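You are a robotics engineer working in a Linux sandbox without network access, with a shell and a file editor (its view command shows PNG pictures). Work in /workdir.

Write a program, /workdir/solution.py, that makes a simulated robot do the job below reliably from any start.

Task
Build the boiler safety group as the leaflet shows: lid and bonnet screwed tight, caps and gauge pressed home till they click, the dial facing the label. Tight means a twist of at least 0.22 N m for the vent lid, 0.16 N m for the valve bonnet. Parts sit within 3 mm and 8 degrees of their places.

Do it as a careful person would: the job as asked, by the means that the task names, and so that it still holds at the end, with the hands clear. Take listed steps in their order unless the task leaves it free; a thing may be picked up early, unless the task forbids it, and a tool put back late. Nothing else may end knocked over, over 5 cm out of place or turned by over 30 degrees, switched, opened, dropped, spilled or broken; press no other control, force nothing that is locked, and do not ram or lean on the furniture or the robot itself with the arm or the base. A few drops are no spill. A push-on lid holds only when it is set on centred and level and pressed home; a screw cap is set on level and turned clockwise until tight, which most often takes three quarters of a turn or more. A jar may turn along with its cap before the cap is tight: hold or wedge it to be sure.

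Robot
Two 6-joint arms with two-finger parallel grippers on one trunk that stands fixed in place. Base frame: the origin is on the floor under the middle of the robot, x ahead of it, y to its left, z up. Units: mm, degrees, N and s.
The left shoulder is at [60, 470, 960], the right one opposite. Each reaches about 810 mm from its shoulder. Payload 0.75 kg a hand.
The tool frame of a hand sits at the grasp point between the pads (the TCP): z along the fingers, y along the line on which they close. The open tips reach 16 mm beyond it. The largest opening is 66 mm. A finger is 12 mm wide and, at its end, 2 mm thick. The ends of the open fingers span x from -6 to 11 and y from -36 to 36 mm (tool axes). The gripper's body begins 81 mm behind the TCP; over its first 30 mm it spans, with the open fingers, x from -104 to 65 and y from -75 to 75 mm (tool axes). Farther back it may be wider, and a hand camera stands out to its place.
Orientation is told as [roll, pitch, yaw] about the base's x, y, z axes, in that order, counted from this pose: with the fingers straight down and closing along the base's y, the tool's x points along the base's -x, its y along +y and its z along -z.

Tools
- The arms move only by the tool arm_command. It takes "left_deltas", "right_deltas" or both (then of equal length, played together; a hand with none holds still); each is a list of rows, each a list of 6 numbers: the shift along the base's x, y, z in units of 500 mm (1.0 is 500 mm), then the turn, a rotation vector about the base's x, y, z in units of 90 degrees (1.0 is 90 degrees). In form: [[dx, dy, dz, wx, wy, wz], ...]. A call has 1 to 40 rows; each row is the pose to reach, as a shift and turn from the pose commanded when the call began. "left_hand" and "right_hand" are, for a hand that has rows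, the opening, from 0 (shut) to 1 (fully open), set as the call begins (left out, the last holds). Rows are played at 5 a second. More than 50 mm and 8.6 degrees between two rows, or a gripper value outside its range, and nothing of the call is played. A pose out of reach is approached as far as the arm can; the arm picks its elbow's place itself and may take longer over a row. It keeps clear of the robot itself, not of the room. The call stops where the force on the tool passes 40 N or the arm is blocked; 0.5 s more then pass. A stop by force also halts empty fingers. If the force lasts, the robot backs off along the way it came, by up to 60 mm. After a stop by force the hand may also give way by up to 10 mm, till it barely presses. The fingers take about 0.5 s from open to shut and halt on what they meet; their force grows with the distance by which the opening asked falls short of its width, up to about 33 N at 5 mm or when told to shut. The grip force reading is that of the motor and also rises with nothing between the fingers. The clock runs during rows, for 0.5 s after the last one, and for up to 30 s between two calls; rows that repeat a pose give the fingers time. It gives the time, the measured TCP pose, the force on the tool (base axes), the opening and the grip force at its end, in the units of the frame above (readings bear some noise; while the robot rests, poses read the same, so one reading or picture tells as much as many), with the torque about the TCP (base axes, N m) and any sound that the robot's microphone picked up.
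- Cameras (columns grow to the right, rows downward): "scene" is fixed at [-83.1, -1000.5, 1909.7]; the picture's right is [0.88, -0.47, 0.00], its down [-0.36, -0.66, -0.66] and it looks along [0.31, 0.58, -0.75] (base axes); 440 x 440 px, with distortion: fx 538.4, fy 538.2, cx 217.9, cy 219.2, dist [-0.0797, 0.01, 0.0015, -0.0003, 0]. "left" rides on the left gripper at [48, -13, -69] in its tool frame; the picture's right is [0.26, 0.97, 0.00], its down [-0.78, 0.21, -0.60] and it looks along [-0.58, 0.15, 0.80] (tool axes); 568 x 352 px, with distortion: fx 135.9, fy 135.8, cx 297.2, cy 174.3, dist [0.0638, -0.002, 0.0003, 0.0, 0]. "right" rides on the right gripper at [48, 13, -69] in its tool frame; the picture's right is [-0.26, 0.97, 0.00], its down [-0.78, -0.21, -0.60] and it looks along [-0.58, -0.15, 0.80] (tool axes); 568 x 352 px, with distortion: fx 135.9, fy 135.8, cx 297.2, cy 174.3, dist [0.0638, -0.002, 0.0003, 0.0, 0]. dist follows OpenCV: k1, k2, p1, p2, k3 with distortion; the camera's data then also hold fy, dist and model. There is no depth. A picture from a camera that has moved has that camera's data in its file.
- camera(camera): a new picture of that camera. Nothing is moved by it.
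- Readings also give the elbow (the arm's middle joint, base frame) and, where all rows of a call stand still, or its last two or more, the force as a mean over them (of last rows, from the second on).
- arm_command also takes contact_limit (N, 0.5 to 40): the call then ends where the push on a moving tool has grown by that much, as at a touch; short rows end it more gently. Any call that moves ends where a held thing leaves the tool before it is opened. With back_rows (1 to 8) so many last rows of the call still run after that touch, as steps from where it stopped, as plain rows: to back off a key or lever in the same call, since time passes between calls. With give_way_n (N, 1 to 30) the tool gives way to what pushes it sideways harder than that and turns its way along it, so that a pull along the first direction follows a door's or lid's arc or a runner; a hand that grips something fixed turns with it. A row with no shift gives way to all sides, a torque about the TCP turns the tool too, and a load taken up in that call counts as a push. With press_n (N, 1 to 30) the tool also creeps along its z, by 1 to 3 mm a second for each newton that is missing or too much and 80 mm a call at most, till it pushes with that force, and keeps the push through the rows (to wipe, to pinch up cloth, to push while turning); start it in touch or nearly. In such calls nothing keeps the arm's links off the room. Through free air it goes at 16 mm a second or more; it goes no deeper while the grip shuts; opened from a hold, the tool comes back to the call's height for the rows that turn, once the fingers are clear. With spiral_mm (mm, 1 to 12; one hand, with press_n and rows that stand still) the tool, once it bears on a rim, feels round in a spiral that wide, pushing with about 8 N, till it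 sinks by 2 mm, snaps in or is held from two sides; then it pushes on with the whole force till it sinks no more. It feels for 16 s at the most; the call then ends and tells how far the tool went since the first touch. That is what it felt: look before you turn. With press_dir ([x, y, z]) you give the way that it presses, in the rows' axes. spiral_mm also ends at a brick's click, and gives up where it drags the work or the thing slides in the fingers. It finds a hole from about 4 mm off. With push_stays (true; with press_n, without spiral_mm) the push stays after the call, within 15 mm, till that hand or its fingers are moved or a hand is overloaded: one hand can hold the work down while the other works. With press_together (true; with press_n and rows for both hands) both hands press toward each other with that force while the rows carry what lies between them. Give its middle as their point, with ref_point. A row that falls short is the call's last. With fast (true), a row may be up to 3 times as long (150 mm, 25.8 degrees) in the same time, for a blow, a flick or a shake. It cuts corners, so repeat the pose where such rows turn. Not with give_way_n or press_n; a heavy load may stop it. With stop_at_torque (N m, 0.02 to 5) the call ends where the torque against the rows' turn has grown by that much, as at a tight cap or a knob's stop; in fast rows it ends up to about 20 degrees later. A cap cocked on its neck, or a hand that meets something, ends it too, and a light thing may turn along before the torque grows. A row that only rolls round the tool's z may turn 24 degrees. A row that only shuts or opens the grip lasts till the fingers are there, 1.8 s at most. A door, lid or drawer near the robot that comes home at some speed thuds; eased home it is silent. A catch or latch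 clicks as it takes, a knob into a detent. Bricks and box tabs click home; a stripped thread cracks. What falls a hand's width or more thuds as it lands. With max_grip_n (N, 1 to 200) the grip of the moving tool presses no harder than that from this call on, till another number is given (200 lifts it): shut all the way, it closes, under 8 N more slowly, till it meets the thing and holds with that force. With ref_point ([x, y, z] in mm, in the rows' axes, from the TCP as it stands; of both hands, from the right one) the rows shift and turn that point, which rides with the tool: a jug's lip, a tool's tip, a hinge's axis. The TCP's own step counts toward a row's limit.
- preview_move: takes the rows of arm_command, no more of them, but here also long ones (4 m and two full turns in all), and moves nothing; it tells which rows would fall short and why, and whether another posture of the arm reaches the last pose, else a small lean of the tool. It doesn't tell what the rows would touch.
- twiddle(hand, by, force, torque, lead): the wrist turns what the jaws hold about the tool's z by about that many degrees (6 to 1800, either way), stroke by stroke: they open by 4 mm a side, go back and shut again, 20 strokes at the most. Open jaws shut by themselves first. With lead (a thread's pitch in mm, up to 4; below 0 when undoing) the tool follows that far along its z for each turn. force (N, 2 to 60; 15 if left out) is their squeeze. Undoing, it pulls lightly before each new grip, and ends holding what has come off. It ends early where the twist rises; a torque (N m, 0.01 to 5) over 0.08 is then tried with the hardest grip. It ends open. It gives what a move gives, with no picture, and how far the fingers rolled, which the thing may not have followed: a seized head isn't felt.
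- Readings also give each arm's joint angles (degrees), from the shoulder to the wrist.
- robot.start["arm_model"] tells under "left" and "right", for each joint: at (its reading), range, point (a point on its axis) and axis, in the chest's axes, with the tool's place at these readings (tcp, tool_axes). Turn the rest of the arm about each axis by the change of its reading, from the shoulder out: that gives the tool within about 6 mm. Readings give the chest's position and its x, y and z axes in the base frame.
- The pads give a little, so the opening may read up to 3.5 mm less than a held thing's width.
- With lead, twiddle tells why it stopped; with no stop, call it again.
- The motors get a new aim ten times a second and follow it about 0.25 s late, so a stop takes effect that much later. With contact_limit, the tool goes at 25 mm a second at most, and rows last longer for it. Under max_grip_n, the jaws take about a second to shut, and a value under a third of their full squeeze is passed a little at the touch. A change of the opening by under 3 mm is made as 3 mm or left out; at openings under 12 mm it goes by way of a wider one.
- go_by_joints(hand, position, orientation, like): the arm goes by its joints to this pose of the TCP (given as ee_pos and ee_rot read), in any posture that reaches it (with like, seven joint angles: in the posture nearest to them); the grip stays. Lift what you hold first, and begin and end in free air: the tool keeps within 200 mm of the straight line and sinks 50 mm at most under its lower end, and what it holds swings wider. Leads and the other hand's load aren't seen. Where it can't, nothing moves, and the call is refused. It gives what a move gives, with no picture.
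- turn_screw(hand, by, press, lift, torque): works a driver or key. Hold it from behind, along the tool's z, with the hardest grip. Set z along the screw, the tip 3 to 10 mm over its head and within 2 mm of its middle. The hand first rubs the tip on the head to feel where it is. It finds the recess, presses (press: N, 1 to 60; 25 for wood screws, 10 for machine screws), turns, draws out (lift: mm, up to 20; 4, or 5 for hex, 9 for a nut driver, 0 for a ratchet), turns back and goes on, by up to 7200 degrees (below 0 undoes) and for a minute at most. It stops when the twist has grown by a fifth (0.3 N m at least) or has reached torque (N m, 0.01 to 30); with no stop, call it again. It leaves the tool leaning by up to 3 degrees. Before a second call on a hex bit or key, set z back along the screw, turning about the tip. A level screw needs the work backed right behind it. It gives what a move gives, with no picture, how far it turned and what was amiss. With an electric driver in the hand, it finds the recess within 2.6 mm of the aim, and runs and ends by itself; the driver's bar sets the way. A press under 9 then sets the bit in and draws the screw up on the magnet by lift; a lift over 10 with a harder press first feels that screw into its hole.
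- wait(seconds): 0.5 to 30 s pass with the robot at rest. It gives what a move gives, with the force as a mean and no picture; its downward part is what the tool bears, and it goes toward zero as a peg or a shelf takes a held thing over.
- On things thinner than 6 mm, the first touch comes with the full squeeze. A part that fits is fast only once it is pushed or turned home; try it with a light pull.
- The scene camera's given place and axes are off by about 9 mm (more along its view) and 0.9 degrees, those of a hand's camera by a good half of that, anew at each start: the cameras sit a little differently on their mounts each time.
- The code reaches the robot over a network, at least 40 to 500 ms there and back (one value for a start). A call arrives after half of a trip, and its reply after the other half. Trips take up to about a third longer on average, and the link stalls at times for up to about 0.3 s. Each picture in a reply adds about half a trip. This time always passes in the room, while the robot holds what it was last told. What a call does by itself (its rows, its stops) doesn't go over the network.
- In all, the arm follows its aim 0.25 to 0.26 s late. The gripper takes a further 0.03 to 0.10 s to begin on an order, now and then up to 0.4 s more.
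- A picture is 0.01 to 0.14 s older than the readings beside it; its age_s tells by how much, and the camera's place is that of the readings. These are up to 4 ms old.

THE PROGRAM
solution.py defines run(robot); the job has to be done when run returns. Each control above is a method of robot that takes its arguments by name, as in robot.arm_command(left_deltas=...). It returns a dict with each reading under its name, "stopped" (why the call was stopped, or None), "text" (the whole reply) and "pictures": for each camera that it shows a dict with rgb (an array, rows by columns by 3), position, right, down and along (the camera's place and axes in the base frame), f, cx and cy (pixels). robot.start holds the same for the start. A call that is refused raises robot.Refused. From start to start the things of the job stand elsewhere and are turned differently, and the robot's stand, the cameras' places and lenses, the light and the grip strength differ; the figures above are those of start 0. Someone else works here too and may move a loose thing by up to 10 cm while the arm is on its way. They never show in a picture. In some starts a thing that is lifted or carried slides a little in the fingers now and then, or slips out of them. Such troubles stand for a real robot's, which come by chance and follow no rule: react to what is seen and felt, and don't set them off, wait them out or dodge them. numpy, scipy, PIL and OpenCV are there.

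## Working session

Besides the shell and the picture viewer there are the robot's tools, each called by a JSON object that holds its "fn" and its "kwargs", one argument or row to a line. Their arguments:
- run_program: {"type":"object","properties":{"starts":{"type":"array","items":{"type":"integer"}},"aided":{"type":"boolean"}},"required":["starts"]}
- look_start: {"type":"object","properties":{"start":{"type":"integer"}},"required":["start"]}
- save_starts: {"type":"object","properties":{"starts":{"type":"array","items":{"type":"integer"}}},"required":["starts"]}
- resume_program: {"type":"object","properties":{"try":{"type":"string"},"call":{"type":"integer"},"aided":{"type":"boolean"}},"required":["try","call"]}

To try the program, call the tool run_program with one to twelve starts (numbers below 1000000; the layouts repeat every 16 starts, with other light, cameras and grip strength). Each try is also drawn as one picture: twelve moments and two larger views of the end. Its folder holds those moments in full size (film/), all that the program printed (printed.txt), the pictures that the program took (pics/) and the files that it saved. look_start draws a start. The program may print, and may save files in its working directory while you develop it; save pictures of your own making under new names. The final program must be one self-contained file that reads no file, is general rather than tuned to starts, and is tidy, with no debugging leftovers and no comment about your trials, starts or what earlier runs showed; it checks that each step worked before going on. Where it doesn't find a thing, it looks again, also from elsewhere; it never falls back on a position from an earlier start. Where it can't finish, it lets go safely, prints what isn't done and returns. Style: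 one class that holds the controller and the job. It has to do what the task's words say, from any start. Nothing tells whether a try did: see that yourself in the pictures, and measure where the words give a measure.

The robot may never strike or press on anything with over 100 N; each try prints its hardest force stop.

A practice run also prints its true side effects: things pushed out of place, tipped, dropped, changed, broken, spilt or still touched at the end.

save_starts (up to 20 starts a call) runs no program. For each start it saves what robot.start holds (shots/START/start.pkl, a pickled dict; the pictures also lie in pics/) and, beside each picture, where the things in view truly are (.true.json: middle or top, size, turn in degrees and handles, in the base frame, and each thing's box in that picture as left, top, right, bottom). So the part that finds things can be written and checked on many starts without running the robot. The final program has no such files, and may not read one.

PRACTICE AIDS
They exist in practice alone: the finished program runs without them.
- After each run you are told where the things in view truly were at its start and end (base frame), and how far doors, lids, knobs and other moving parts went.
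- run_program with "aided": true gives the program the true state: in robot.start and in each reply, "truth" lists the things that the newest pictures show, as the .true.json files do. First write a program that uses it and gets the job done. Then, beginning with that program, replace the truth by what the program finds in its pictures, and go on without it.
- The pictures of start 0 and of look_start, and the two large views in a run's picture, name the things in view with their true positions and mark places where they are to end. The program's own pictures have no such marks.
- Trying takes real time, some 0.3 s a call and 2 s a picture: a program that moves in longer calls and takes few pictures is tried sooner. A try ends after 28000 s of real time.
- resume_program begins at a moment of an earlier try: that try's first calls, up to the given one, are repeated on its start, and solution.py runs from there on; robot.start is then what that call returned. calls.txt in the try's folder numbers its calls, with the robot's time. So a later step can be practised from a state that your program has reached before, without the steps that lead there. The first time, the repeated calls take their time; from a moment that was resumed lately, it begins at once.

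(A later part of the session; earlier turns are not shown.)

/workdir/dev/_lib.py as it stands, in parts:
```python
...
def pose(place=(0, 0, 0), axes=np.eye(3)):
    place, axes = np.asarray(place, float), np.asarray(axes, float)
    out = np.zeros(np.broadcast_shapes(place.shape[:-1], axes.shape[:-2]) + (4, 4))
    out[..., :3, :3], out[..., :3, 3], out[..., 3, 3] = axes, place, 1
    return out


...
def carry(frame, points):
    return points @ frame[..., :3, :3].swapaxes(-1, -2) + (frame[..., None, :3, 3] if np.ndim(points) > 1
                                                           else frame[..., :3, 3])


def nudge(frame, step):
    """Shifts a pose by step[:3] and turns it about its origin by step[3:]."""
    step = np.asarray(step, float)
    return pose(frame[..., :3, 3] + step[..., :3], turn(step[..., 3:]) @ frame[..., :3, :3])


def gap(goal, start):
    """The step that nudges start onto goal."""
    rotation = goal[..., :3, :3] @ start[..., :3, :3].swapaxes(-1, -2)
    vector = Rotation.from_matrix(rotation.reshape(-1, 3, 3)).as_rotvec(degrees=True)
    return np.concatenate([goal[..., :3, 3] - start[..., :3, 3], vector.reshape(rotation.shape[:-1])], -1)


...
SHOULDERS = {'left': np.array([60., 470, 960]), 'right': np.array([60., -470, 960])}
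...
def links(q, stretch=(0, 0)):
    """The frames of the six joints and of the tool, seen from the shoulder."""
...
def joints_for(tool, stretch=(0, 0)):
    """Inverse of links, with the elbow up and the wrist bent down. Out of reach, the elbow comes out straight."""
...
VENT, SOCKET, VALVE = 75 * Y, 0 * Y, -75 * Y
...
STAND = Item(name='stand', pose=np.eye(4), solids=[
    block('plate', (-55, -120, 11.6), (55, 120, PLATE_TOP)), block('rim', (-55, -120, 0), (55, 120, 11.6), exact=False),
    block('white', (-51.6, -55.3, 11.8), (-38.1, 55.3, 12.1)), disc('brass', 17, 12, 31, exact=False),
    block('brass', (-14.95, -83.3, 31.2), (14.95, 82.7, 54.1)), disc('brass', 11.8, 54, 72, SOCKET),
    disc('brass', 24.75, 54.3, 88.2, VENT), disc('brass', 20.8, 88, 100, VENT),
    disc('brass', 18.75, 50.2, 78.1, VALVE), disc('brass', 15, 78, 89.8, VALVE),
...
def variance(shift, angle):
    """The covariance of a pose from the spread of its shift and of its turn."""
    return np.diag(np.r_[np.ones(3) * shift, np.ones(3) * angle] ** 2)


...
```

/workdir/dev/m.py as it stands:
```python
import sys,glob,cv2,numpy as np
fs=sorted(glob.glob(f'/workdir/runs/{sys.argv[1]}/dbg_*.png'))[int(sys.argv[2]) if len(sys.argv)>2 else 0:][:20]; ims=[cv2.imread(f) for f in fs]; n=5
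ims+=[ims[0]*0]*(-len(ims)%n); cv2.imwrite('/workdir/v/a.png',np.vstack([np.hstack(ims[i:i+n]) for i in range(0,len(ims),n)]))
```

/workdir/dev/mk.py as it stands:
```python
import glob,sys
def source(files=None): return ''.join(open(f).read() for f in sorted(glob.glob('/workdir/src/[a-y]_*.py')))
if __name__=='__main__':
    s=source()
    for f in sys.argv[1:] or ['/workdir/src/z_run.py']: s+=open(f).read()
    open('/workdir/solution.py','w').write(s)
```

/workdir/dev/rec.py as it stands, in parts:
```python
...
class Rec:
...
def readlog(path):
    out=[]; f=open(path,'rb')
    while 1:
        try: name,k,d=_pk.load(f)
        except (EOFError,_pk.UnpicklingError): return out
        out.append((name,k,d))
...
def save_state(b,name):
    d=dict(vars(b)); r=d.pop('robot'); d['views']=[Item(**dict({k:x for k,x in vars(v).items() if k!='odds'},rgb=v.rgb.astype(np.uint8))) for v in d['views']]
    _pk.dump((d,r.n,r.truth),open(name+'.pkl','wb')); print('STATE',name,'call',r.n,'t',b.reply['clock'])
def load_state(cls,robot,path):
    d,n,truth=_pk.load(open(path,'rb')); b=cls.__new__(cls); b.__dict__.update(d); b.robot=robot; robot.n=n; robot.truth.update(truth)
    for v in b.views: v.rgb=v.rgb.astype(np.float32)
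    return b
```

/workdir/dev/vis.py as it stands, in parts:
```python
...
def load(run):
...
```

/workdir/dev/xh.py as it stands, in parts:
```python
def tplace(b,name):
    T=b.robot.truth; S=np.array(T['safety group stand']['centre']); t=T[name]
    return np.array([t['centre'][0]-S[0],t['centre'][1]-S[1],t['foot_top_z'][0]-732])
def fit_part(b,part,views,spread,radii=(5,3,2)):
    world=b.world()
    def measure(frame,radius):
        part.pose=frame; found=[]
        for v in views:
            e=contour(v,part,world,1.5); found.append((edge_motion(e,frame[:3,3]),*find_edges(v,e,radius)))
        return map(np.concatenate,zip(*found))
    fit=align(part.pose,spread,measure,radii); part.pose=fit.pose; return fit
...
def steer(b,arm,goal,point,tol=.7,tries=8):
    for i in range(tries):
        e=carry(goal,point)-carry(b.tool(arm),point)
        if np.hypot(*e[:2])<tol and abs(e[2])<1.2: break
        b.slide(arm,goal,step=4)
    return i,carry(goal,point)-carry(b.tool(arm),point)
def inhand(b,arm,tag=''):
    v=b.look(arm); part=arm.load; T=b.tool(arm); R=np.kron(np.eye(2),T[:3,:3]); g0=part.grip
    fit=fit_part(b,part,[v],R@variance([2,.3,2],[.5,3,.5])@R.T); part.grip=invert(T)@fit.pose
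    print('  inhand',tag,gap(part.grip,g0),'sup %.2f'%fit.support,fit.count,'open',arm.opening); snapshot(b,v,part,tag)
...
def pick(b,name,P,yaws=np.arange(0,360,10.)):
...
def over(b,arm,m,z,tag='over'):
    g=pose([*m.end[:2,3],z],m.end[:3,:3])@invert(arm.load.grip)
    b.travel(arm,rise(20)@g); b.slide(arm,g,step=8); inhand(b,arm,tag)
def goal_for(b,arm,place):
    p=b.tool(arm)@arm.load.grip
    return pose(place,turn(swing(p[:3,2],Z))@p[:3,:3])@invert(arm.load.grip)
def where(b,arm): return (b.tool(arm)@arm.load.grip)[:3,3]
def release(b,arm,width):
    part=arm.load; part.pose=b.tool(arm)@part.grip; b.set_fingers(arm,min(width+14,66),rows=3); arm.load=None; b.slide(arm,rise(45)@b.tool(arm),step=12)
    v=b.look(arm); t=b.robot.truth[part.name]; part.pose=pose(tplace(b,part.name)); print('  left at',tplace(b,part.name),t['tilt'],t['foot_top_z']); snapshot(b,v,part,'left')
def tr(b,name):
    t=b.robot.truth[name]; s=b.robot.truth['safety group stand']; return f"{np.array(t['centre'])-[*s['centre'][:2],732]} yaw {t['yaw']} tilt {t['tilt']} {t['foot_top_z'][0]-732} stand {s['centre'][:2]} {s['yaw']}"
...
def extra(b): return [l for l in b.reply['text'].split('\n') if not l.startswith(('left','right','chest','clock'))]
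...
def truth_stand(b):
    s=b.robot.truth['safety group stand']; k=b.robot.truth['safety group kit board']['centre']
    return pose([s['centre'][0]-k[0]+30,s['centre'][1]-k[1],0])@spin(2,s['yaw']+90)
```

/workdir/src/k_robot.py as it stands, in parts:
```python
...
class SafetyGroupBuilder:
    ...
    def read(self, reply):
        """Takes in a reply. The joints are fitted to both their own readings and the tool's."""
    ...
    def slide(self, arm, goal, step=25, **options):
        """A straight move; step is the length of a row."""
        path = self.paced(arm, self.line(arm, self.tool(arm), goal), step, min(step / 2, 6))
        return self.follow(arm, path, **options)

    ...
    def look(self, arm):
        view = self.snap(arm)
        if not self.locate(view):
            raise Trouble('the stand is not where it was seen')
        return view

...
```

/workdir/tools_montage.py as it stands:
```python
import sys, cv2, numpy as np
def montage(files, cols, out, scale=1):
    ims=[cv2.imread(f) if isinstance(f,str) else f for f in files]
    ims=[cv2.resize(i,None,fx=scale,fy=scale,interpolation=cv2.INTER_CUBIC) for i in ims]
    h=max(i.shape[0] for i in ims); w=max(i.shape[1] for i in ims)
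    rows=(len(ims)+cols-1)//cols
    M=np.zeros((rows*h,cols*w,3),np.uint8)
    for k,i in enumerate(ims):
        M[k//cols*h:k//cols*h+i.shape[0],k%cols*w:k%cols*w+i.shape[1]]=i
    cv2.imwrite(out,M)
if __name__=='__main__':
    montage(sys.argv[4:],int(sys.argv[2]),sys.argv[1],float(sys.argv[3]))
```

{"fn": "resume_program", "kwargs": {
  "try": "016_start11",
  "call": 193,
  "aided": true
}}

```text
start 11: the program ran to its end; ended at 439 s after 33 calls; force stops 0; side effects: none; picture: runs/017_start11/film.png
truly, at the start (base frame, mm): float middle [473.0, 259.0, 756.0], turned 105.0 degrees; fibre washer middle [533.0, 310.0, 741.0], turned -90.0 degrees; valve spindle middle [458.0, -281.0, 762.0], turned 94.0 degrees; spring middle [644.0, -341.0, 749.0], turned 52.0 degrees; spring collar middle [488.0, -79.0, 736.0], turned 59.0 degrees; vent lid middle [691.0, 344.0, 748.0], turned -55.0 degrees; vent cap middle [619.0, 303.0, 739.0], turned 126.0 degrees; valve bonnet middle [705.0, -204.0, 750.0], turned -11.0 degrees; valve cap middle [434.0, -153.0, 729.0], turned -60.0 degrees; pressure gauge middle [719.0, 210.0, 768.0], turned 59.0 degrees; safety group stand middle [573.0, 20.0, 782.0], turned -90.0 degrees; safety group kit board middle [603.0, 20.0, 735.0], turned -90.0 degrees
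truly, at the end (base frame, mm): fibre washer middle [568.0, 98.0, 821.0], turned -169.0 degrees; valve spindle middle [457.0, -281.0, 762.0], turned 94.0 degrees; spring middle [643.0, -341.0, 749.0], turned 52.0 degrees; spring collar middle [487.0, -79.0, 736.0], turned 59.0 degrees; vent lid middle [567.0, 98.0, 839.0], turned -115.0 degrees; vent cap middle [618.0, 303.0, 739.0], turned 126.0 degrees; valve bonnet middle [701.0, -221.0, 750.0], turned -96.0 degrees; valve cap middle [434.0, -153.0, 729.0], turned -60.0 degrees; pressure gauge middle [718.0, 211.0, 768.0], turned 59.0 degrees; safety group stand middle [569.0, 23.0, 782.0], turned -89.0 degrees; safety group kit board middle [602.0, 20.0, 735.0], turned -90.0 degrees; leaflet middle [900.0, 111.0, 853.0], turned -93.0 degrees
shut 48.6 [ 7.11 -4.59 -0.1 ] [0.18, -0.08, 0.15]
0.2 47.9 (False, np.float64(-7.7)) [ 0.  0. -0.] [-0.37, 0.04, -0.37] -114.0 [-3.  3.] -89.0 ['stopped in row 5 (le']
shut 48.9 [-3.   2.9  2.9] [0.11, -0.08, 0.08]
0.3 48.0 (False, np.float64(-7.0)) [ 2. -0. -4.] [-0.27, 0.02, -0.25] -114.0 [-3.  3.] -89.0 ['stopped in row 5 (le']
shut 48.7 [-1.   1.   3.2] [-0.08, -0.06, 0.01]
0.45 47.9 (False, np.float64(-8.3)) [ 3. -0. -4.] [-0.14, 0.0, -0.25] -114.0 [-3.  3.] -89.0 ['stopped in row 6 (le']
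shut 48.9 [ 6.91 -7.09 -0.1 ] [0.35, 0.09, 0.31]
None 48.6 (True, np.float64(-1.8)) [ 3. -4.  0.] [-0.04, -0.02, 0.08] -114.0 [-3.  3.] -89.0 []
None 48.2 (True, np.float64(-2.0)) [ 5. -5. -1.] [0.19, -0.01, 0.17] -114.0 [-3.  3.] -89.0 []
None 47.9 (True, np.float64(-1.7)) [ 8. -8. -1.] [0.33, -0.02, 0.35] -114.0 [-3.  3.] -89.0 []
None 47.9 (True, np.float64(-1.8)) [11. -9. -0.] [0.35, 0.05, 0.5] -114.0 [-3.  3.] -89.0 []
None 47.9 (True, np.float64(-1.4)) [10. -8.  0.] [0.22, 0.17, 0.47] -114.0 [-3.  3.] -89.0 []
None 48.0 (True, np.float64(-2.0)) [10. -8. -1.] [0.34, 0.02, 0.51] -114.0 [-3.  3.] -89.0 []
None 47.9 (True, np.float64(-2.0)) [ 12. -10.  -1.] [0.05, -0.05, 0.4] -114.0 [-3.  3.] -89.0 []
None 48.2 (True, np.float64(-1.4)) [ 9. -9.  0.] [0.24, 0.09, 0.56] -115.0 [-3.  3.] -89.0 []
[ -2.  75. 107.] yaw -115.0 tilt 0 91.0 stand [569.0, 23.0] -89.0
```

```bash
cd /workdir/dev; cat >> xh.py <<'E'
def press(b,arm,force,rows=10,**k):
    b.read(b.robot.arm_command(**{arm.side+'_deltas':[[0]*6]*rows},press_n=force,press_dir=[0,0,-1],**k))
def down(b,arm,P,zs,name):
    for z in zs:
        b.slide(arm,goal_for(b,arm,P+z*Z),step=3,free=False); print('    ',z,(where(b,arm)-P).round(1),arm.force.round(),tr(b,name)[:44],extra(b))
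        if where(b,arm)[2]>P[2]+z+3.5: break
E
cat > x3.py <<'E'

def run(robot):
    r=Rec(robot); b=load_state(SafetyGroupBuilder,r,'/workdir/runs/016_start11/s4.pkl'); b.read(robot.start); r.n=226; b.arms[0].play*=0
    STAND.pose=truth_stand(b); b.parts['vent lid'].pose=STAND.pose@pose(VENT+91*Z); b.look(b.arms[0]); print(STAND.pose[:2,3]); print(fit_part(b,STAND,b.views[-1:],variance([2,2,.01],[.01,.01,1])).pose[:2,3])
    b.parts['vent lid'].pose=STAND.pose@pose(VENT+91*Z)
    for n in ('float','fibre washer'): b.parts[n].pose=pose(gap(STAND.pose@pose(VENT),pose(VENT))[:3])@b.parts[n].pose
    name='vent cap'; P=carry(STAND.pose,VENT+123*Z); L,m=pick(b,name,P-8*Z); over(b,L,m,128); pt=L.load.grip[:3,3]
    print(steer(b,L,goal_for(b,L,P+3*Z),pt,tries=4)); down(b,L,P,(0,-3,-6,-9),name); inhand(b,L,'pushed'); save_state(b,'s5')
    for F in (8,14,20,28):
        press(b,L,F); print(F,where(b,L)-P,L.force,tr(b,name),extra(b))
    inhand(b,L,'pressed'); release(b,L,16); save_state(b,'s6')
E
python mk.py rec.py xh.py x3.py
```

```text
(no output)
```

{"fn": "resume_program", "kwargs": {
  "try": "017_start11",
  "call": 226,
  "aided": true
}}

```text
start 11: the program ran to its end; ended at 488 s after 29 calls; force stops 0; side effects: none; picture: runs/018_start11/film.png
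truly, at the start (base frame, mm): float middle [473.0, 259.0, 756.0], turned 105.0 degrees; fibre washer middle [533.0, 310.0, 741.0], turned -90.0 degrees; valve spindle middle [458.0, -281.0, 762.0], turned 94.0 degrees; spring middle [644.0, -341.0, 749.0], turned 52.0 degrees; spring collar middle [488.0, -79.0, 736.0], turned 59.0 degrees; vent lid middle [691.0, 344.0, 748.0], turned -55.0 degrees; vent cap middle [619.0, 303.0, 739.0], turned 126.0 degrees; valve bonnet middle [705.0, -204.0, 750.0], turned -11.0 degrees; valve cap middle [434.0, -153.0, 729.0], turned -60.0 degrees; pressure gauge middle [719.0, 210.0, 768.0], turned 59.0 degrees; safety group stand middle [573.0, 20.0, 782.0], turned -90.0 degrees; safety group kit board middle [603.0, 20.0, 735.0], turned -90.0 degrees
truly, at the end (base frame, mm): fibre washer middle [568.0, 97.0, 821.0], turned -169.0 degrees; valve spindle middle [458.0, -281.0, 762.0], turned 94.0 degrees; spring middle [644.0, -341.0, 749.0], turned 52.0 degrees; spring collar middle [488.0, -79.0, 736.0], turned 59.0 degrees; vent lid middle [568.0, 98.0, 839.0], turned -115.0 degrees; vent cap middle [568.0, 98.0, 853.0], turned 64.0 degrees; valve bonnet middle [701.0, -221.0, 750.0], turned -96.0 degrees; valve cap middle [434.0, -153.0, 729.0], turned -60.0 degrees; pressure gauge middle [718.0, 210.0, 768.0], turned 59.0 degrees; safety group stand middle [570.0, 23.0, 782.0], turned -89.0 degrees; safety group kit board middle [603.0, 20.0, 735.0], turned -90.0 degrees; leaflet middle [900.0, 111.0, 853.0], turned -93.0 degrees
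[-3.  3.]
[-3.14  2.84]
vent cap left lean 25 fit [-0.46  0.64 -0.02] sup 0.77
  steer 2 (1, array([ 0.1 , -1.12,  0.38])) shut 15.3 13.1 [-5.    1.99  1.1 ]
  inhand over [-0.3   0.15  4.79  0.06  0.17 -0.03] sup 0.86 46 open 15.3
(3, array([ 2.51, -0.84,  2.63]))
     0 [-0.5 -0.4 -1. ] [-3.  1.  2.] [ -5.  76. 132.] yaw 65.0 tilt 0 124.0 stand []
     -3 [ 0.6 -0.4 -2.5] [-1.  1.  2.] [ -4.  76. 130.] yaw 65.0 tilt 0 123.0 stand []
     -6 [ 1.7 -1.  -3.1] [ 1. -1.  3.] [ -3.  76. 130.] yaw 65.0 tilt 0 122.0 stand []
     -9 [ 2.4 -0.6 -7.4] [-0. -0.  0.] [ -2.  76. 125.] yaw 65.0 tilt 3 117.0 stand []
  inhand pushed [-0.29  0.04  0.34  0.03 -0.62 -0.01] sup 0.79 45 open 15.3
STATE s5 call 247 t 471.4
8 [  4.3   -2.17 -11.97] [-0.8  1.  11.2] [ -2.  75. 121.] yaw 65.0 tilt 0 114.0 stand [569.0, 23.0] -89.0 ['heard: snap']
14 [  5.57  -3.14 -14.46] [-3.6   2.89 13.5 ] [ -2.  75. 121.] yaw 64.0 tilt 0 114.0 stand [569.0, 23.0] -89.0 []
20 [  7.39  -4.64 -18.53] [-8.31  6.49 21.6 ] [ -2.  75. 121.] yaw 64.0 tilt 0 114.0 stand [569.0, 23.0] -89.0 []
28 [  8.11  -4.9  -18.59] [-13.62  10.58  27.8 ] [ -1.  75. 121.] yaw 64.0 tilt 1 114.0 stand [569.0, 23.0] -89.0 []
  inhand pressed [-2.45  0.32 -3.19  0.1  -0.03 -0.05] sup 0.90 17 open 15.0
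  left at [ -2.  75. 114.] 0 [846.0, 861.0]
STATE s6 call 255 t 487.2
```

```bash
cd /workdir/dev; cat > x3.py <<'E'

def run(robot):
    r=Rec(robot); b=load_state(SafetyGroupBuilder,r,'/workdir/runs/018_start11/s6.pkl'); b.read(robot.start); STAND.pose=truth_stand(b)
    name='valve spindle'; P=carry(STAND.pose,VALVE+90*Z); A,m=pick(b,name,P-30*Z); over(b,A,m,95); pt=A.load.grip[:3,3]
    print(steer(b,A,goal_for(b,A,P+3*Z),pt,tries=4)); down(b,A,P,(-2,-6,-12,-18,-24,-28,-32,-36,-40),name); inhand(b,A,'pushed'); release(b,A,6); save_state(b,'s7')
    name='spring'; P=carry(STAND.pose,VALVE)+Z*(tplace(b,'valve spindle')[2]+60); A,m=pick(b,name,P-30*Z); over(b,A,m,P[2]+5); pt=A.load.grip[:3,3]
    print(steer(b,A,goal_for(b,A,P+3*Z),pt,tries=4)); down(b,A,P,(-2,-6,-12,-20,-28,-36),name); inhand(b,A,'pushed'); release(b,A,15); save_state(b,'s8')
    name='spring collar'; A,m=pick(b,name,P-8*Z); over(b,A,m,P[2]+5); pt=A.load.grip[:3,3]
    print(steer(b,A,goal_for(b,A,P+3*Z),pt,tries=4)); down(b,A,P,(-2,-5,-8,-12,-16,-20),name); inhand(b,A,'pushed'); release(b,A,19); save_state(b,'s9')
    for n in ('valve spindle','spring'): print(n,tr(b,n))
E
sed -i 's/; print(.    .,z,(where(b,arm)-P).round(1),arm.force.round(),tr(b,name)\[:44\],extra(b))/; print(" ",z,(where(b,arm)-P).round(1),arm.force.round(),tr(b,name).split("stand")[0],*extra(b))/' xh.py; python mk.py rec.py xh.py x3.py
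```

```text
(no output)
```

{"fn": "resume_program", "kwargs": {
  "try": "018_start11",
  "call": 255,
  "aided": true
}}

```text
start 11: the program ran to its end; ended at 605 s after 72 calls; force stops 0; side effects: none; picture: runs/019_start11/film.png
truly, at the start (base frame, mm): float middle [473.0, 259.0, 756.0], turned 105.0 degrees; fibre washer middle [533.0, 310.0, 741.0], turned -90.0 degrees; valve spindle middle [458.0, -281.0, 762.0], turned 94.0 degrees; spring middle [644.0, -341.0, 749.0], turned 52.0 degrees; spring collar middle [488.0, -79.0, 736.0], turned 59.0 degrees; vent lid middle [691.0, 344.0, 748.0], turned -55.0 degrees; vent cap middle [619.0, 303.0, 739.0], turned 126.0 degrees; valve bonnet middle [705.0, -204.0, 750.0], turned -11.0 degrees; valve cap middle [434.0, -153.0, 729.0], turned -60.0 degrees; pressure gauge middle [719.0, 210.0, 768.0], turned 59.0 degrees; safety group stand middle [573.0, 20.0, 782.0], turned -90.0 degrees; safety group kit board middle [603.0, 20.0, 735.0], turned -90.0 degrees
truly, at the end (base frame, mm): fibre washer middle [568.0, 97.0, 821.0], turned -169.0 degrees; valve spindle middle [572.0, -52.0, 828.0], turned 46.0 degrees; spring middle [458.0, -68.0, 739.0], turned -82.0 degrees; spring collar middle [572.0, -52.0, 808.0], turned 110.0 degrees; vent lid middle [568.0, 98.0, 839.0], turned -115.0 degrees; vent cap middle [568.0, 98.0, 853.0], turned 64.0 degrees; valve bonnet middle [701.0, -221.0, 750.0], turned -96.0 degrees; valve cap middle [434.0, -153.0, 729.0], turned -60.0 degrees; pressure gauge middle [718.0, 210.0, 768.0], turned 59.0 degrees; safety group stand middle [570.0, 23.0, 782.0], turned -89.0 degrees; safety group kit board middle [603.0, 20.0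, 735.0], turned -90.0 degrees; leaflet middle [900.0, 111.0, 853.0], turned -93.0 degrees
valve spindle right lean 30 fit [-0.51 -0.01 -0.02] sup 0.82
  steer 0 (1, array([0.1 , 0.66, 0.29])) shut 4.8 16.6 [-1.1  0.4  1.4]
  inhand over [ 0.51 -0.35 -0.72 -0.08  3.71  0.05] sup 0.84 67 open 5.0
(3, array([ 1.72, -1.96, -0.06]))
  -2 [0.6 0.3 0.2] [-3. -2.  5.] [  0. -76. 117.] yaw 47.0 tilt 4 86.0 
  -6 [ 1.1  0.4 -4.6] [2. 2. 2.] [  0. -76. 112.] yaw 47.0 tilt 2 82.0 
  -12 [  0.5  -0.3 -12.6] [1. 1. 2.] [  0. -76. 105.] yaw 47.0 tilt 3 74.0 
  -18 [  0.2   0.4 -19. ] [1. 0. 1.] [  0. -76.  98.] yaw 47.0 tilt 3 67.0 
  -24 [  0.9   0.5 -20.9] [-1. -1.  6.] [  0. -76.  96.] yaw 47.0 tilt 3 66.0 
  -28 [  3.    2.  -21.3] [0. 0. 8.] [  2. -75.  96.] yaw 47.0 tilt 0 66.0 
  inhand pushed [-0.05 -0.04  0.04 -0.05  0.14  0.03] sup 0.96 11 open 5.0
  left at [  2. -75.  66.] 0 [798.0, 858.0]
STATE s7 call 279 t 528.2
spring right lean 35 fit [0.69 0.37 0.01] sup 0.67
  steer 2 (2, array([ 2.06, -1.11,  1.41])) shut 13.6 13.1 [-0.  -0.6  3.8]
  inhand over [ 2.09 -0.36 -0.43 -0.1  -0.21  0.07] sup 0.53 60 open 12.3
(3, array([-1.6 , -2.15, -0.99]))
  -2 [ 0.5 -1.4  1.3] [ 5.  5. -1.] [ -1. -76. 145.] yaw 0.0 tilt 2 127.0 
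  -6 [ 1.8 -1.4 -0.2] [0. 0. 4.] [  0. -76. 143.] yaw 0.0 tilt 2 126.0 
  inhand pushed [-0.11 -0.26  0.38 -0.06  0.26  0.04] sup 0.49 63 open 12.3
  left at [-112.  -91.   -2.] 91 [730.0, 749.0]
STATE s8 call 303 t 567.0
spring collar right lean 30 fit [-1.2  -0.1  -0.01] sup 0.86
  steer 2 (1, array([-0.43, -0.56, -0.86])) shut 18.1 12.7 [-0.2  0.1  2.7]
  inhand over [-0.41 -0.11  0.19 -0.03  0.39  0.02] sup 0.82 40 open 18.1
(2, array([0.  , 0.51, 0.55]))
  -2 [-0.5 -1.7 -4.3] [-4. -4.  1.] [  0. -78. 125.] yaw 109.0 tilt 0 120.0 
  -5 [ 1.2  0.2 -3.7] [ 7.  6. -1.] [  2. -76. 126.] yaw 109.0 tilt 1 121.0 
  -8 [ 0.5 -0.  -7.6] [1. 1. 1.] [  1. -76. 122.] yaw 109.0 tilt 1 117.0 
  -12 [  0.5  -0.5 -11.1] [-0. -0.  0.] [  1. -76. 118.] yaw 108.0 tilt 1 114.0 
  -16 [  0.5   0.2 -14. ] [-0. -2.  1.] [  1. -76. 115.] yaw 108.0 tilt 1 111.0 
  -20 [  0.5   0.4 -17.8] [ 1. -1.  1.] [  1. -76. 112.] yaw 108.0 tilt 1 107.0 
  inhand pushed [-0.27 -0.1   0.53 -0.01  0.06  0.01] sup 0.75 28 open 18.1
  left at [  2. -75.  72.] 0 [804.0, 813.0]
STATE s9 call 327 t 604.6
valve spindle [  2. -75.  96.] yaw 46.0 tilt 0 66.0 stand [570.0, 23.0] -89.0
spring [-112.  -91.    7.] yaw -82.0 tilt 91 -2.0 stand [570.0, 23.0] -89.0
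```

```bash
cd /workdir/dev; d=$(ls ../runs | tail -1); cat ../runs/$d/printed.txt | head -20; python m.py $d
```

```text
valve spindle right lean 30 fit [-0.51 -0.01 -0.02] sup 0.82
  steer 0 (1, array([0.1 , 0.66, 0.29])) shut 4.8 16.6 [-1.1  0.4  1.4]
  inhand over [ 0.51 -0.35 -0.72 -0.08  3.71  0.05] sup 0.84 67 open 5.0
(3, array([ 1.72, -1.96, -0.06]))
  -2 [0.6 0.3 0.2] [-3. -2.  5.] [  0. -76. 117.] yaw 47.0 tilt 4 86.0 
  -6 [ 1.1  0.4 -4.6] [2. 2. 2.] [  0. -76. 112.] yaw 47.0 tilt 2 82.0 
  -12 [  0.5  -0.3 -12.6] [1. 1. 2.] [  0. -76. 105.] yaw 47.0 tilt 3 74.0 
  -18 [  0.2   0.4 -19. ] [1. 0. 1.] [  0. -76.  98.] yaw 47.0 tilt 3 67.0 
  -24 [  0.9   0.5 -20.9] [-1. -1.  6.] [  0. -76.  96.] yaw 47.0 tilt 3 66.0 
  -28 [  3.    2.  -21.3] [0. 0. 8.] [  2. -75.  96.] yaw 47.0 tilt 0 66.0 
  inhand pushed [-0.05 -0.04  0.04 -0.05  0.14  0.03] sup 0.96 11 open 5.0
  left at [  2. -75.  66.] 0 [798.0, 858.0]
STATE s7 call 279 t 528.2
spring right lean 35 fit [0.69 0.37 0.01] sup 0.67
  steer 2 (2, array([ 2.06, -1.11,  1.41])) shut 13.6 13.1 [-0.  -0.6  3.8]
  inhand over [ 2.09 -0.36 -0.43 -0.1  -0.21  0.07] sup 0.53 60 open 12.3
(3, array([-1.6 , -2.15, -0.99]))
  -2 [ 0.5 -1.4  1.3] [ 5.  5. -1.] [ -1. -76. 145.] yaw 0.0 tilt 2 127.0 
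  -6 [ 1.8 -1.4 -0.2] [0. 0. 4.] [  0. -76. 143.] yaw 0.0 tilt 2 126.0 
  inhand pushed [-0.11 -0.26  0.38 -0.06  0.26  0.04] sup 0.49 63 open 12.3
```

View /workdir/v/a.png

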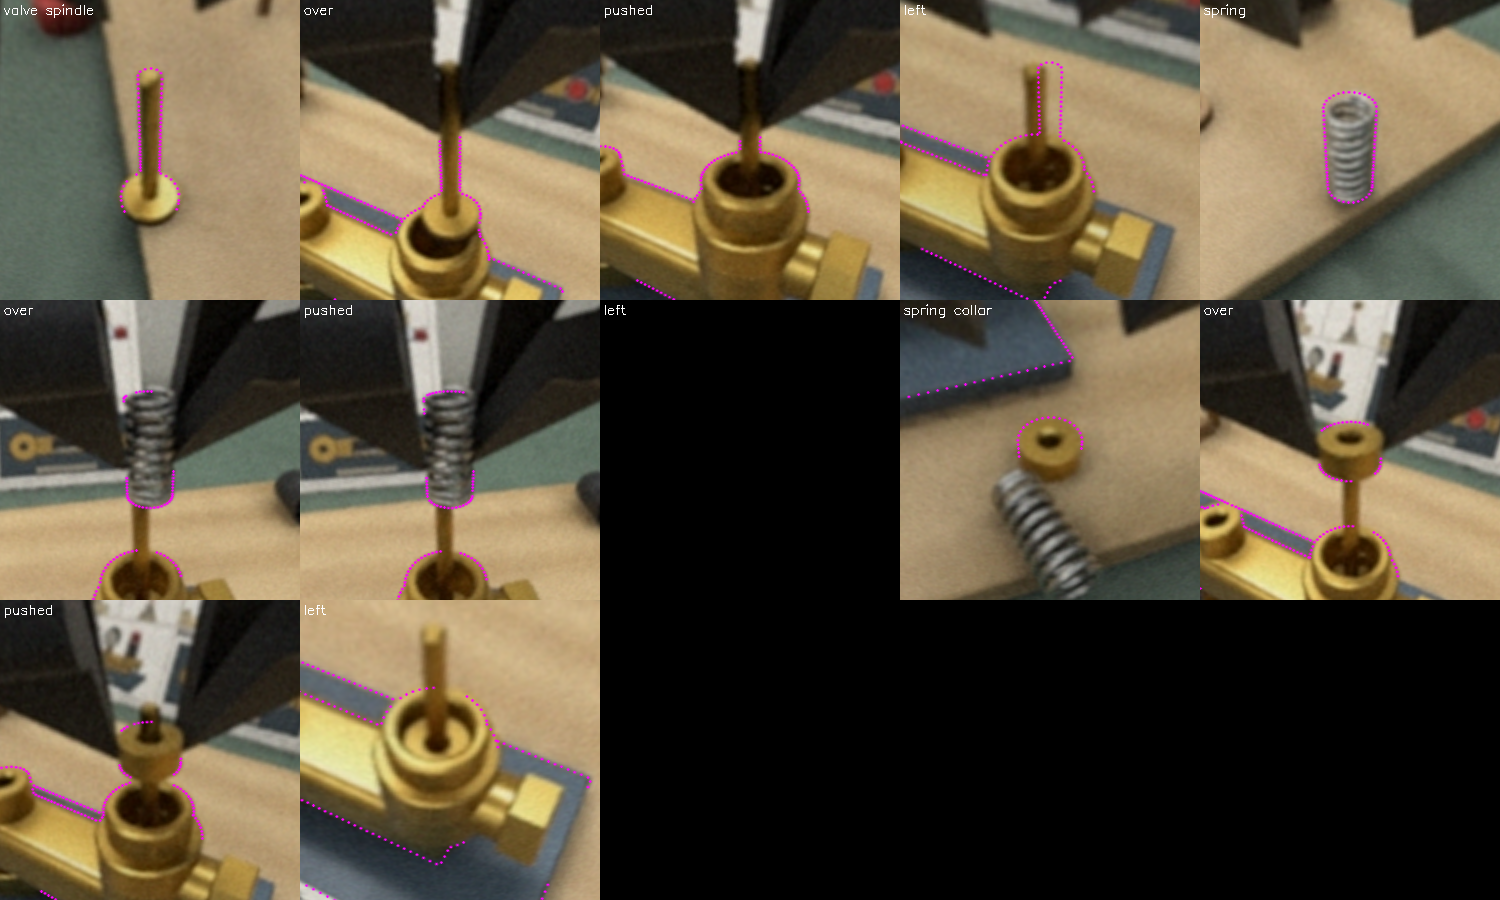

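```bash
cd /workdir/dev; cat > d10.py <<'E'
from L import *
exec(open('rec.py').read())
def rq(d,s): return np.array(d[s+'_joint angles'])[[0,1,3,4,5,6]]*([-1,1,1,-1,1,-1] if s=='left' else 1)
log=readlog('../runs/019_start11/log.pkl')
prev={s:rq(log[0][2],s) for s in SHOULDERS}; C={s:np.zeros(6) for s in prev}
np.set_printoptions(precision=1,formatter={'float':lambda x:'%5.1f'%x})
for i,(name,k,d) in enumerate(log[:62]):
    if name=='arm_command' and 'right_deltas' in k:
        s='right'; q=rq(d,s)
        dc=joints_for(nudge(links(prev[s])[-1],np.array(k[s+'_deltas'][-1])*([500]*3+[90]*3)))-prev[s]
        if abs(dc).max()>4: C[s]=q.copy()
        else: C[s]+=dc
        if 8<i<16 or 31<i<45 or i>49: print(i,len(k[s+'_deltas']),'dcmd',dc,'dq',q-prev[s],'cmd-q',C[s]-q, q.round() if abs(dc).max()>4 else '')
        prev[s]=q
E
python d10.py
```

```text
9 5 dcmd [ -0.6   1.5   1.1   0.6  -2.5  -0.5] dq [ -0.6   1.8   0.6   0.0  -2.4  -0.4] cmd-q [  0.0  -0.3   0.5   0.6  -0.1  -0.1] 
11 4 dcmd [  0.7  -5.4   8.6  -0.7  -8.8   0.9] dq [  0.2  -3.4   8.4   0.1  -8.7   0.3] cmd-q [  0.0   0.0   0.0   0.0   0.0   0.0] [ 40.0  46.0  59.0  -3.0  40.0  -4.0]
12 3 dcmd [  0.2  -0.1   0.2  -0.3  -0.1   0.4] dq [  0.3  -0.1   0.0  -0.3   0.0   0.2] cmd-q [ -0.1   0.0   0.2  -0.0  -0.1   0.2] 
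13 3 dcmd [ -0.3  -0.0   0.1  -0.1  -0.1   0.1] dq [  0.0   0.0   0.1  -0.6   0.1   0.7] cmd-q [ -0.4  -0.0   0.2   0.5  -0.3  -0.4] 
14 3 dcmd [ -0.1   0.0   0.1   1.0  -0.2  -0.7] dq [  0.0  -0.1   0.2   1.3  -0.3  -1.1] cmd-q [ -0.4   0.1   0.1   0.2  -0.2  -0.1] 
15 4 dcmd [ -0.1   2.6  -0.3  -0.9  -0.3   0.2] dq [ -0.1   0.3   0.0  -0.7  -0.4   0.5] cmd-q [ -0.4   2.4  -0.2  -0.0  -0.1  -0.3] 
32 4 dcmd [  0.0  -2.4   0.9  -0.5  -0.4  -0.0] dq [  0.0  -0.7   0.3  -0.2  -0.7  -0.1] cmd-q [  0.1  -2.1   1.2   0.0  -0.6  -0.2] 
33 3 dcmd [  0.0   2.2  -0.4   0.4   1.0   0.4] dq [  0.1   0.1   0.4   0.3   0.3   0.2] cmd-q [  0.0   0.0   0.4   0.2   0.1  -0.0] 
34 6 dcmd [  0.0   0.0   0.0  -0.0   0.0   0.0] dq [  0.0   0.0   0.1   0.1   0.0   0.0] cmd-q [  0.0   0.0   0.3   0.1   0.1  -0.0] 
35 5 dcmd [  0.0  -5.4   0.9  -2.2   2.1   2.7] dq [  0.0  -3.3   0.3  -2.0   2.5   2.7] cmd-q [  0.0   0.0   0.0   0.0   0.0   0.0] [  5.0  51.0  70.0  38.0  46.0 -85.0]
36 13 dcmd [ 42.5   1.1 -23.5 -68.8  11.5 138.8] dq [ 43.2   3.8 -31.4 -69.6  17.9 135.6] cmd-q [  0.0   0.0   0.0   0.0   0.0   0.0] [ 48.0  55.0  38.0 -31.0  64.0  50.0]
37 5 dcmd [ -0.8   0.5   2.6  -0.0  -3.2   1.5] dq [ -1.0   1.0   2.4   0.0  -3.3   1.6] cmd-q [  0.2  -0.5   0.2  -0.0   0.1  -0.1] 
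39 4 dcmd [  0.6   0.6  -2.3   0.7   1.9  -0.6] dq [  0.2   0.1  -1.7   0.8   1.8  -0.7] cmd-q [  0.6  -0.0  -0.4  -0.1   0.2   0.0] 
40 3 dcmd [  0.1   0.5  -0.2  -0.9  -0.9   0.4] dq [  0.2   0.4  -0.1  -0.6  -0.7   0.3] cmd-q [  0.5   0.1  -0.5  -0.4   0.1   0.1] 
41 3 dcmd [ -0.3   0.2  -0.1   0.5   0.8  -0.3] dq [  0.0   0.1   0.1   0.1   0.4   0.0] cmd-q [  0.2   0.1  -0.7   0.0   0.5  -0.1] 
42 3 dcmd [ -0.0  -0.0  -0.2   0.0  -0.6  -0.1] dq [ -0.1   0.4  -1.1   0.3  -0.1  -0.3] cmd-q [  0.3  -0.3   0.2  -0.2  -0.0   0.1] 
43 5 dcmd [  0.3  -2.3   2.2  -0.9  -0.8   0.7] dq [  0.0  -0.6   1.6  -0.5  -0.5   0.5] cmd-q [  0.6  -2.0   0.9  -0.6  -0.4   0.3] 
44 5 dcmd [  0.0   2.7  -0.7  -0.1   0.0   0.3] dq [  0.1   0.0   0.7  -0.9  -0.8   0.8] cmd-q [  0.5   0.7  -0.5   0.2   0.5  -0.2] 
51 6 dcmd [ -0.0   4.4  -1.7  -1.4  -2.6   2.2] dq [  0.0   4.7  -1.5  -1.5  -2.5   2.0] cmd-q [  0.0   0.0   0.0   0.0   0.0   0.0] [ 53.0  53.0  70.0 -40.0  47.0  81.0]
52 3 dcmd [ -0.0  -2.2   1.0   0.4  -0.1   0.3] dq [ -0.2   0.0   0.0   0.7   0.0  -0.4] cmd-q [  0.2  -2.2   1.0  -0.3  -0.1   0.7] 
53 3 dcmd [  0.4  -0.3   0.5  -1.1  -0.1   0.7] dq [  0.1  -0.3   0.3  -0.7  -0.1   0.9] cmd-q [  0.5  -2.2   1.2  -0.6  -0.1   0.6] 
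54 3 dcmd [  0.1   2.0  -0.2   0.5   0.1  -0.5] dq [  0.0  -0.1   0.4   0.1  -0.3  -0.1] cmd-q [  0.6  -0.0   0.6  -0.2   0.3   0.2] 
55 4 dcmd [  0.0   0.7  -0.9  -0.7  -0.1   0.5] dq [  0.1   0.7  -0.4  -0.6  -0.1   0.4] cmd-q [  0.5  -0.1   0.1  -0.3   0.4   0.3] 
56 6 dcmd [ -0.0  -0.0   0.0   0.0   0.0  -0.0] dq [  0.1   0.3  -0.4   0.0   0.2  -0.1] cmd-q [  0.4  -0.4   0.5  -0.3   0.2   0.4] 
57 6 dcmd [  0.0  -5.1   0.8   1.9   3.0  -2.5] dq [  0.0  -3.4   0.1   2.2   3.0  -2.7] cmd-q [  0.0   0.0   0.0   0.0   0.0   0.0] [ 53.0  50.0  70.0 -38.0  50.0  79.0]
58 11 dcmd [-12.0  -2.6 -16.3  33.0  -1.8 -81.9] dq [-12.5  -2.2 -19.8  35.5   1.0 -83.3] cmd-q [  0.0   0.0   0.0   0.0   0.0   0.0] [ 40.0  48.0  51.0  -3.0  51.0  -4.0]
59 5 dcmd [  0.4   0.9   1.8  -0.6  -2.6   0.3] dq [  0.3   0.3   2.7  -0.6  -3.4   0.4] cmd-q [  0.1   0.6  -0.9   0.0   0.8  -0.1] 
61 3 dcmd [ -0.4   0.1   0.6   0.8  -0.7  -0.4] dq [  0.0   0.3   0.3   0.6  -0.5  -0.3] cmd-q [ -0.2   0.4  -0.6   0.2   0.5  -0.2] 
```

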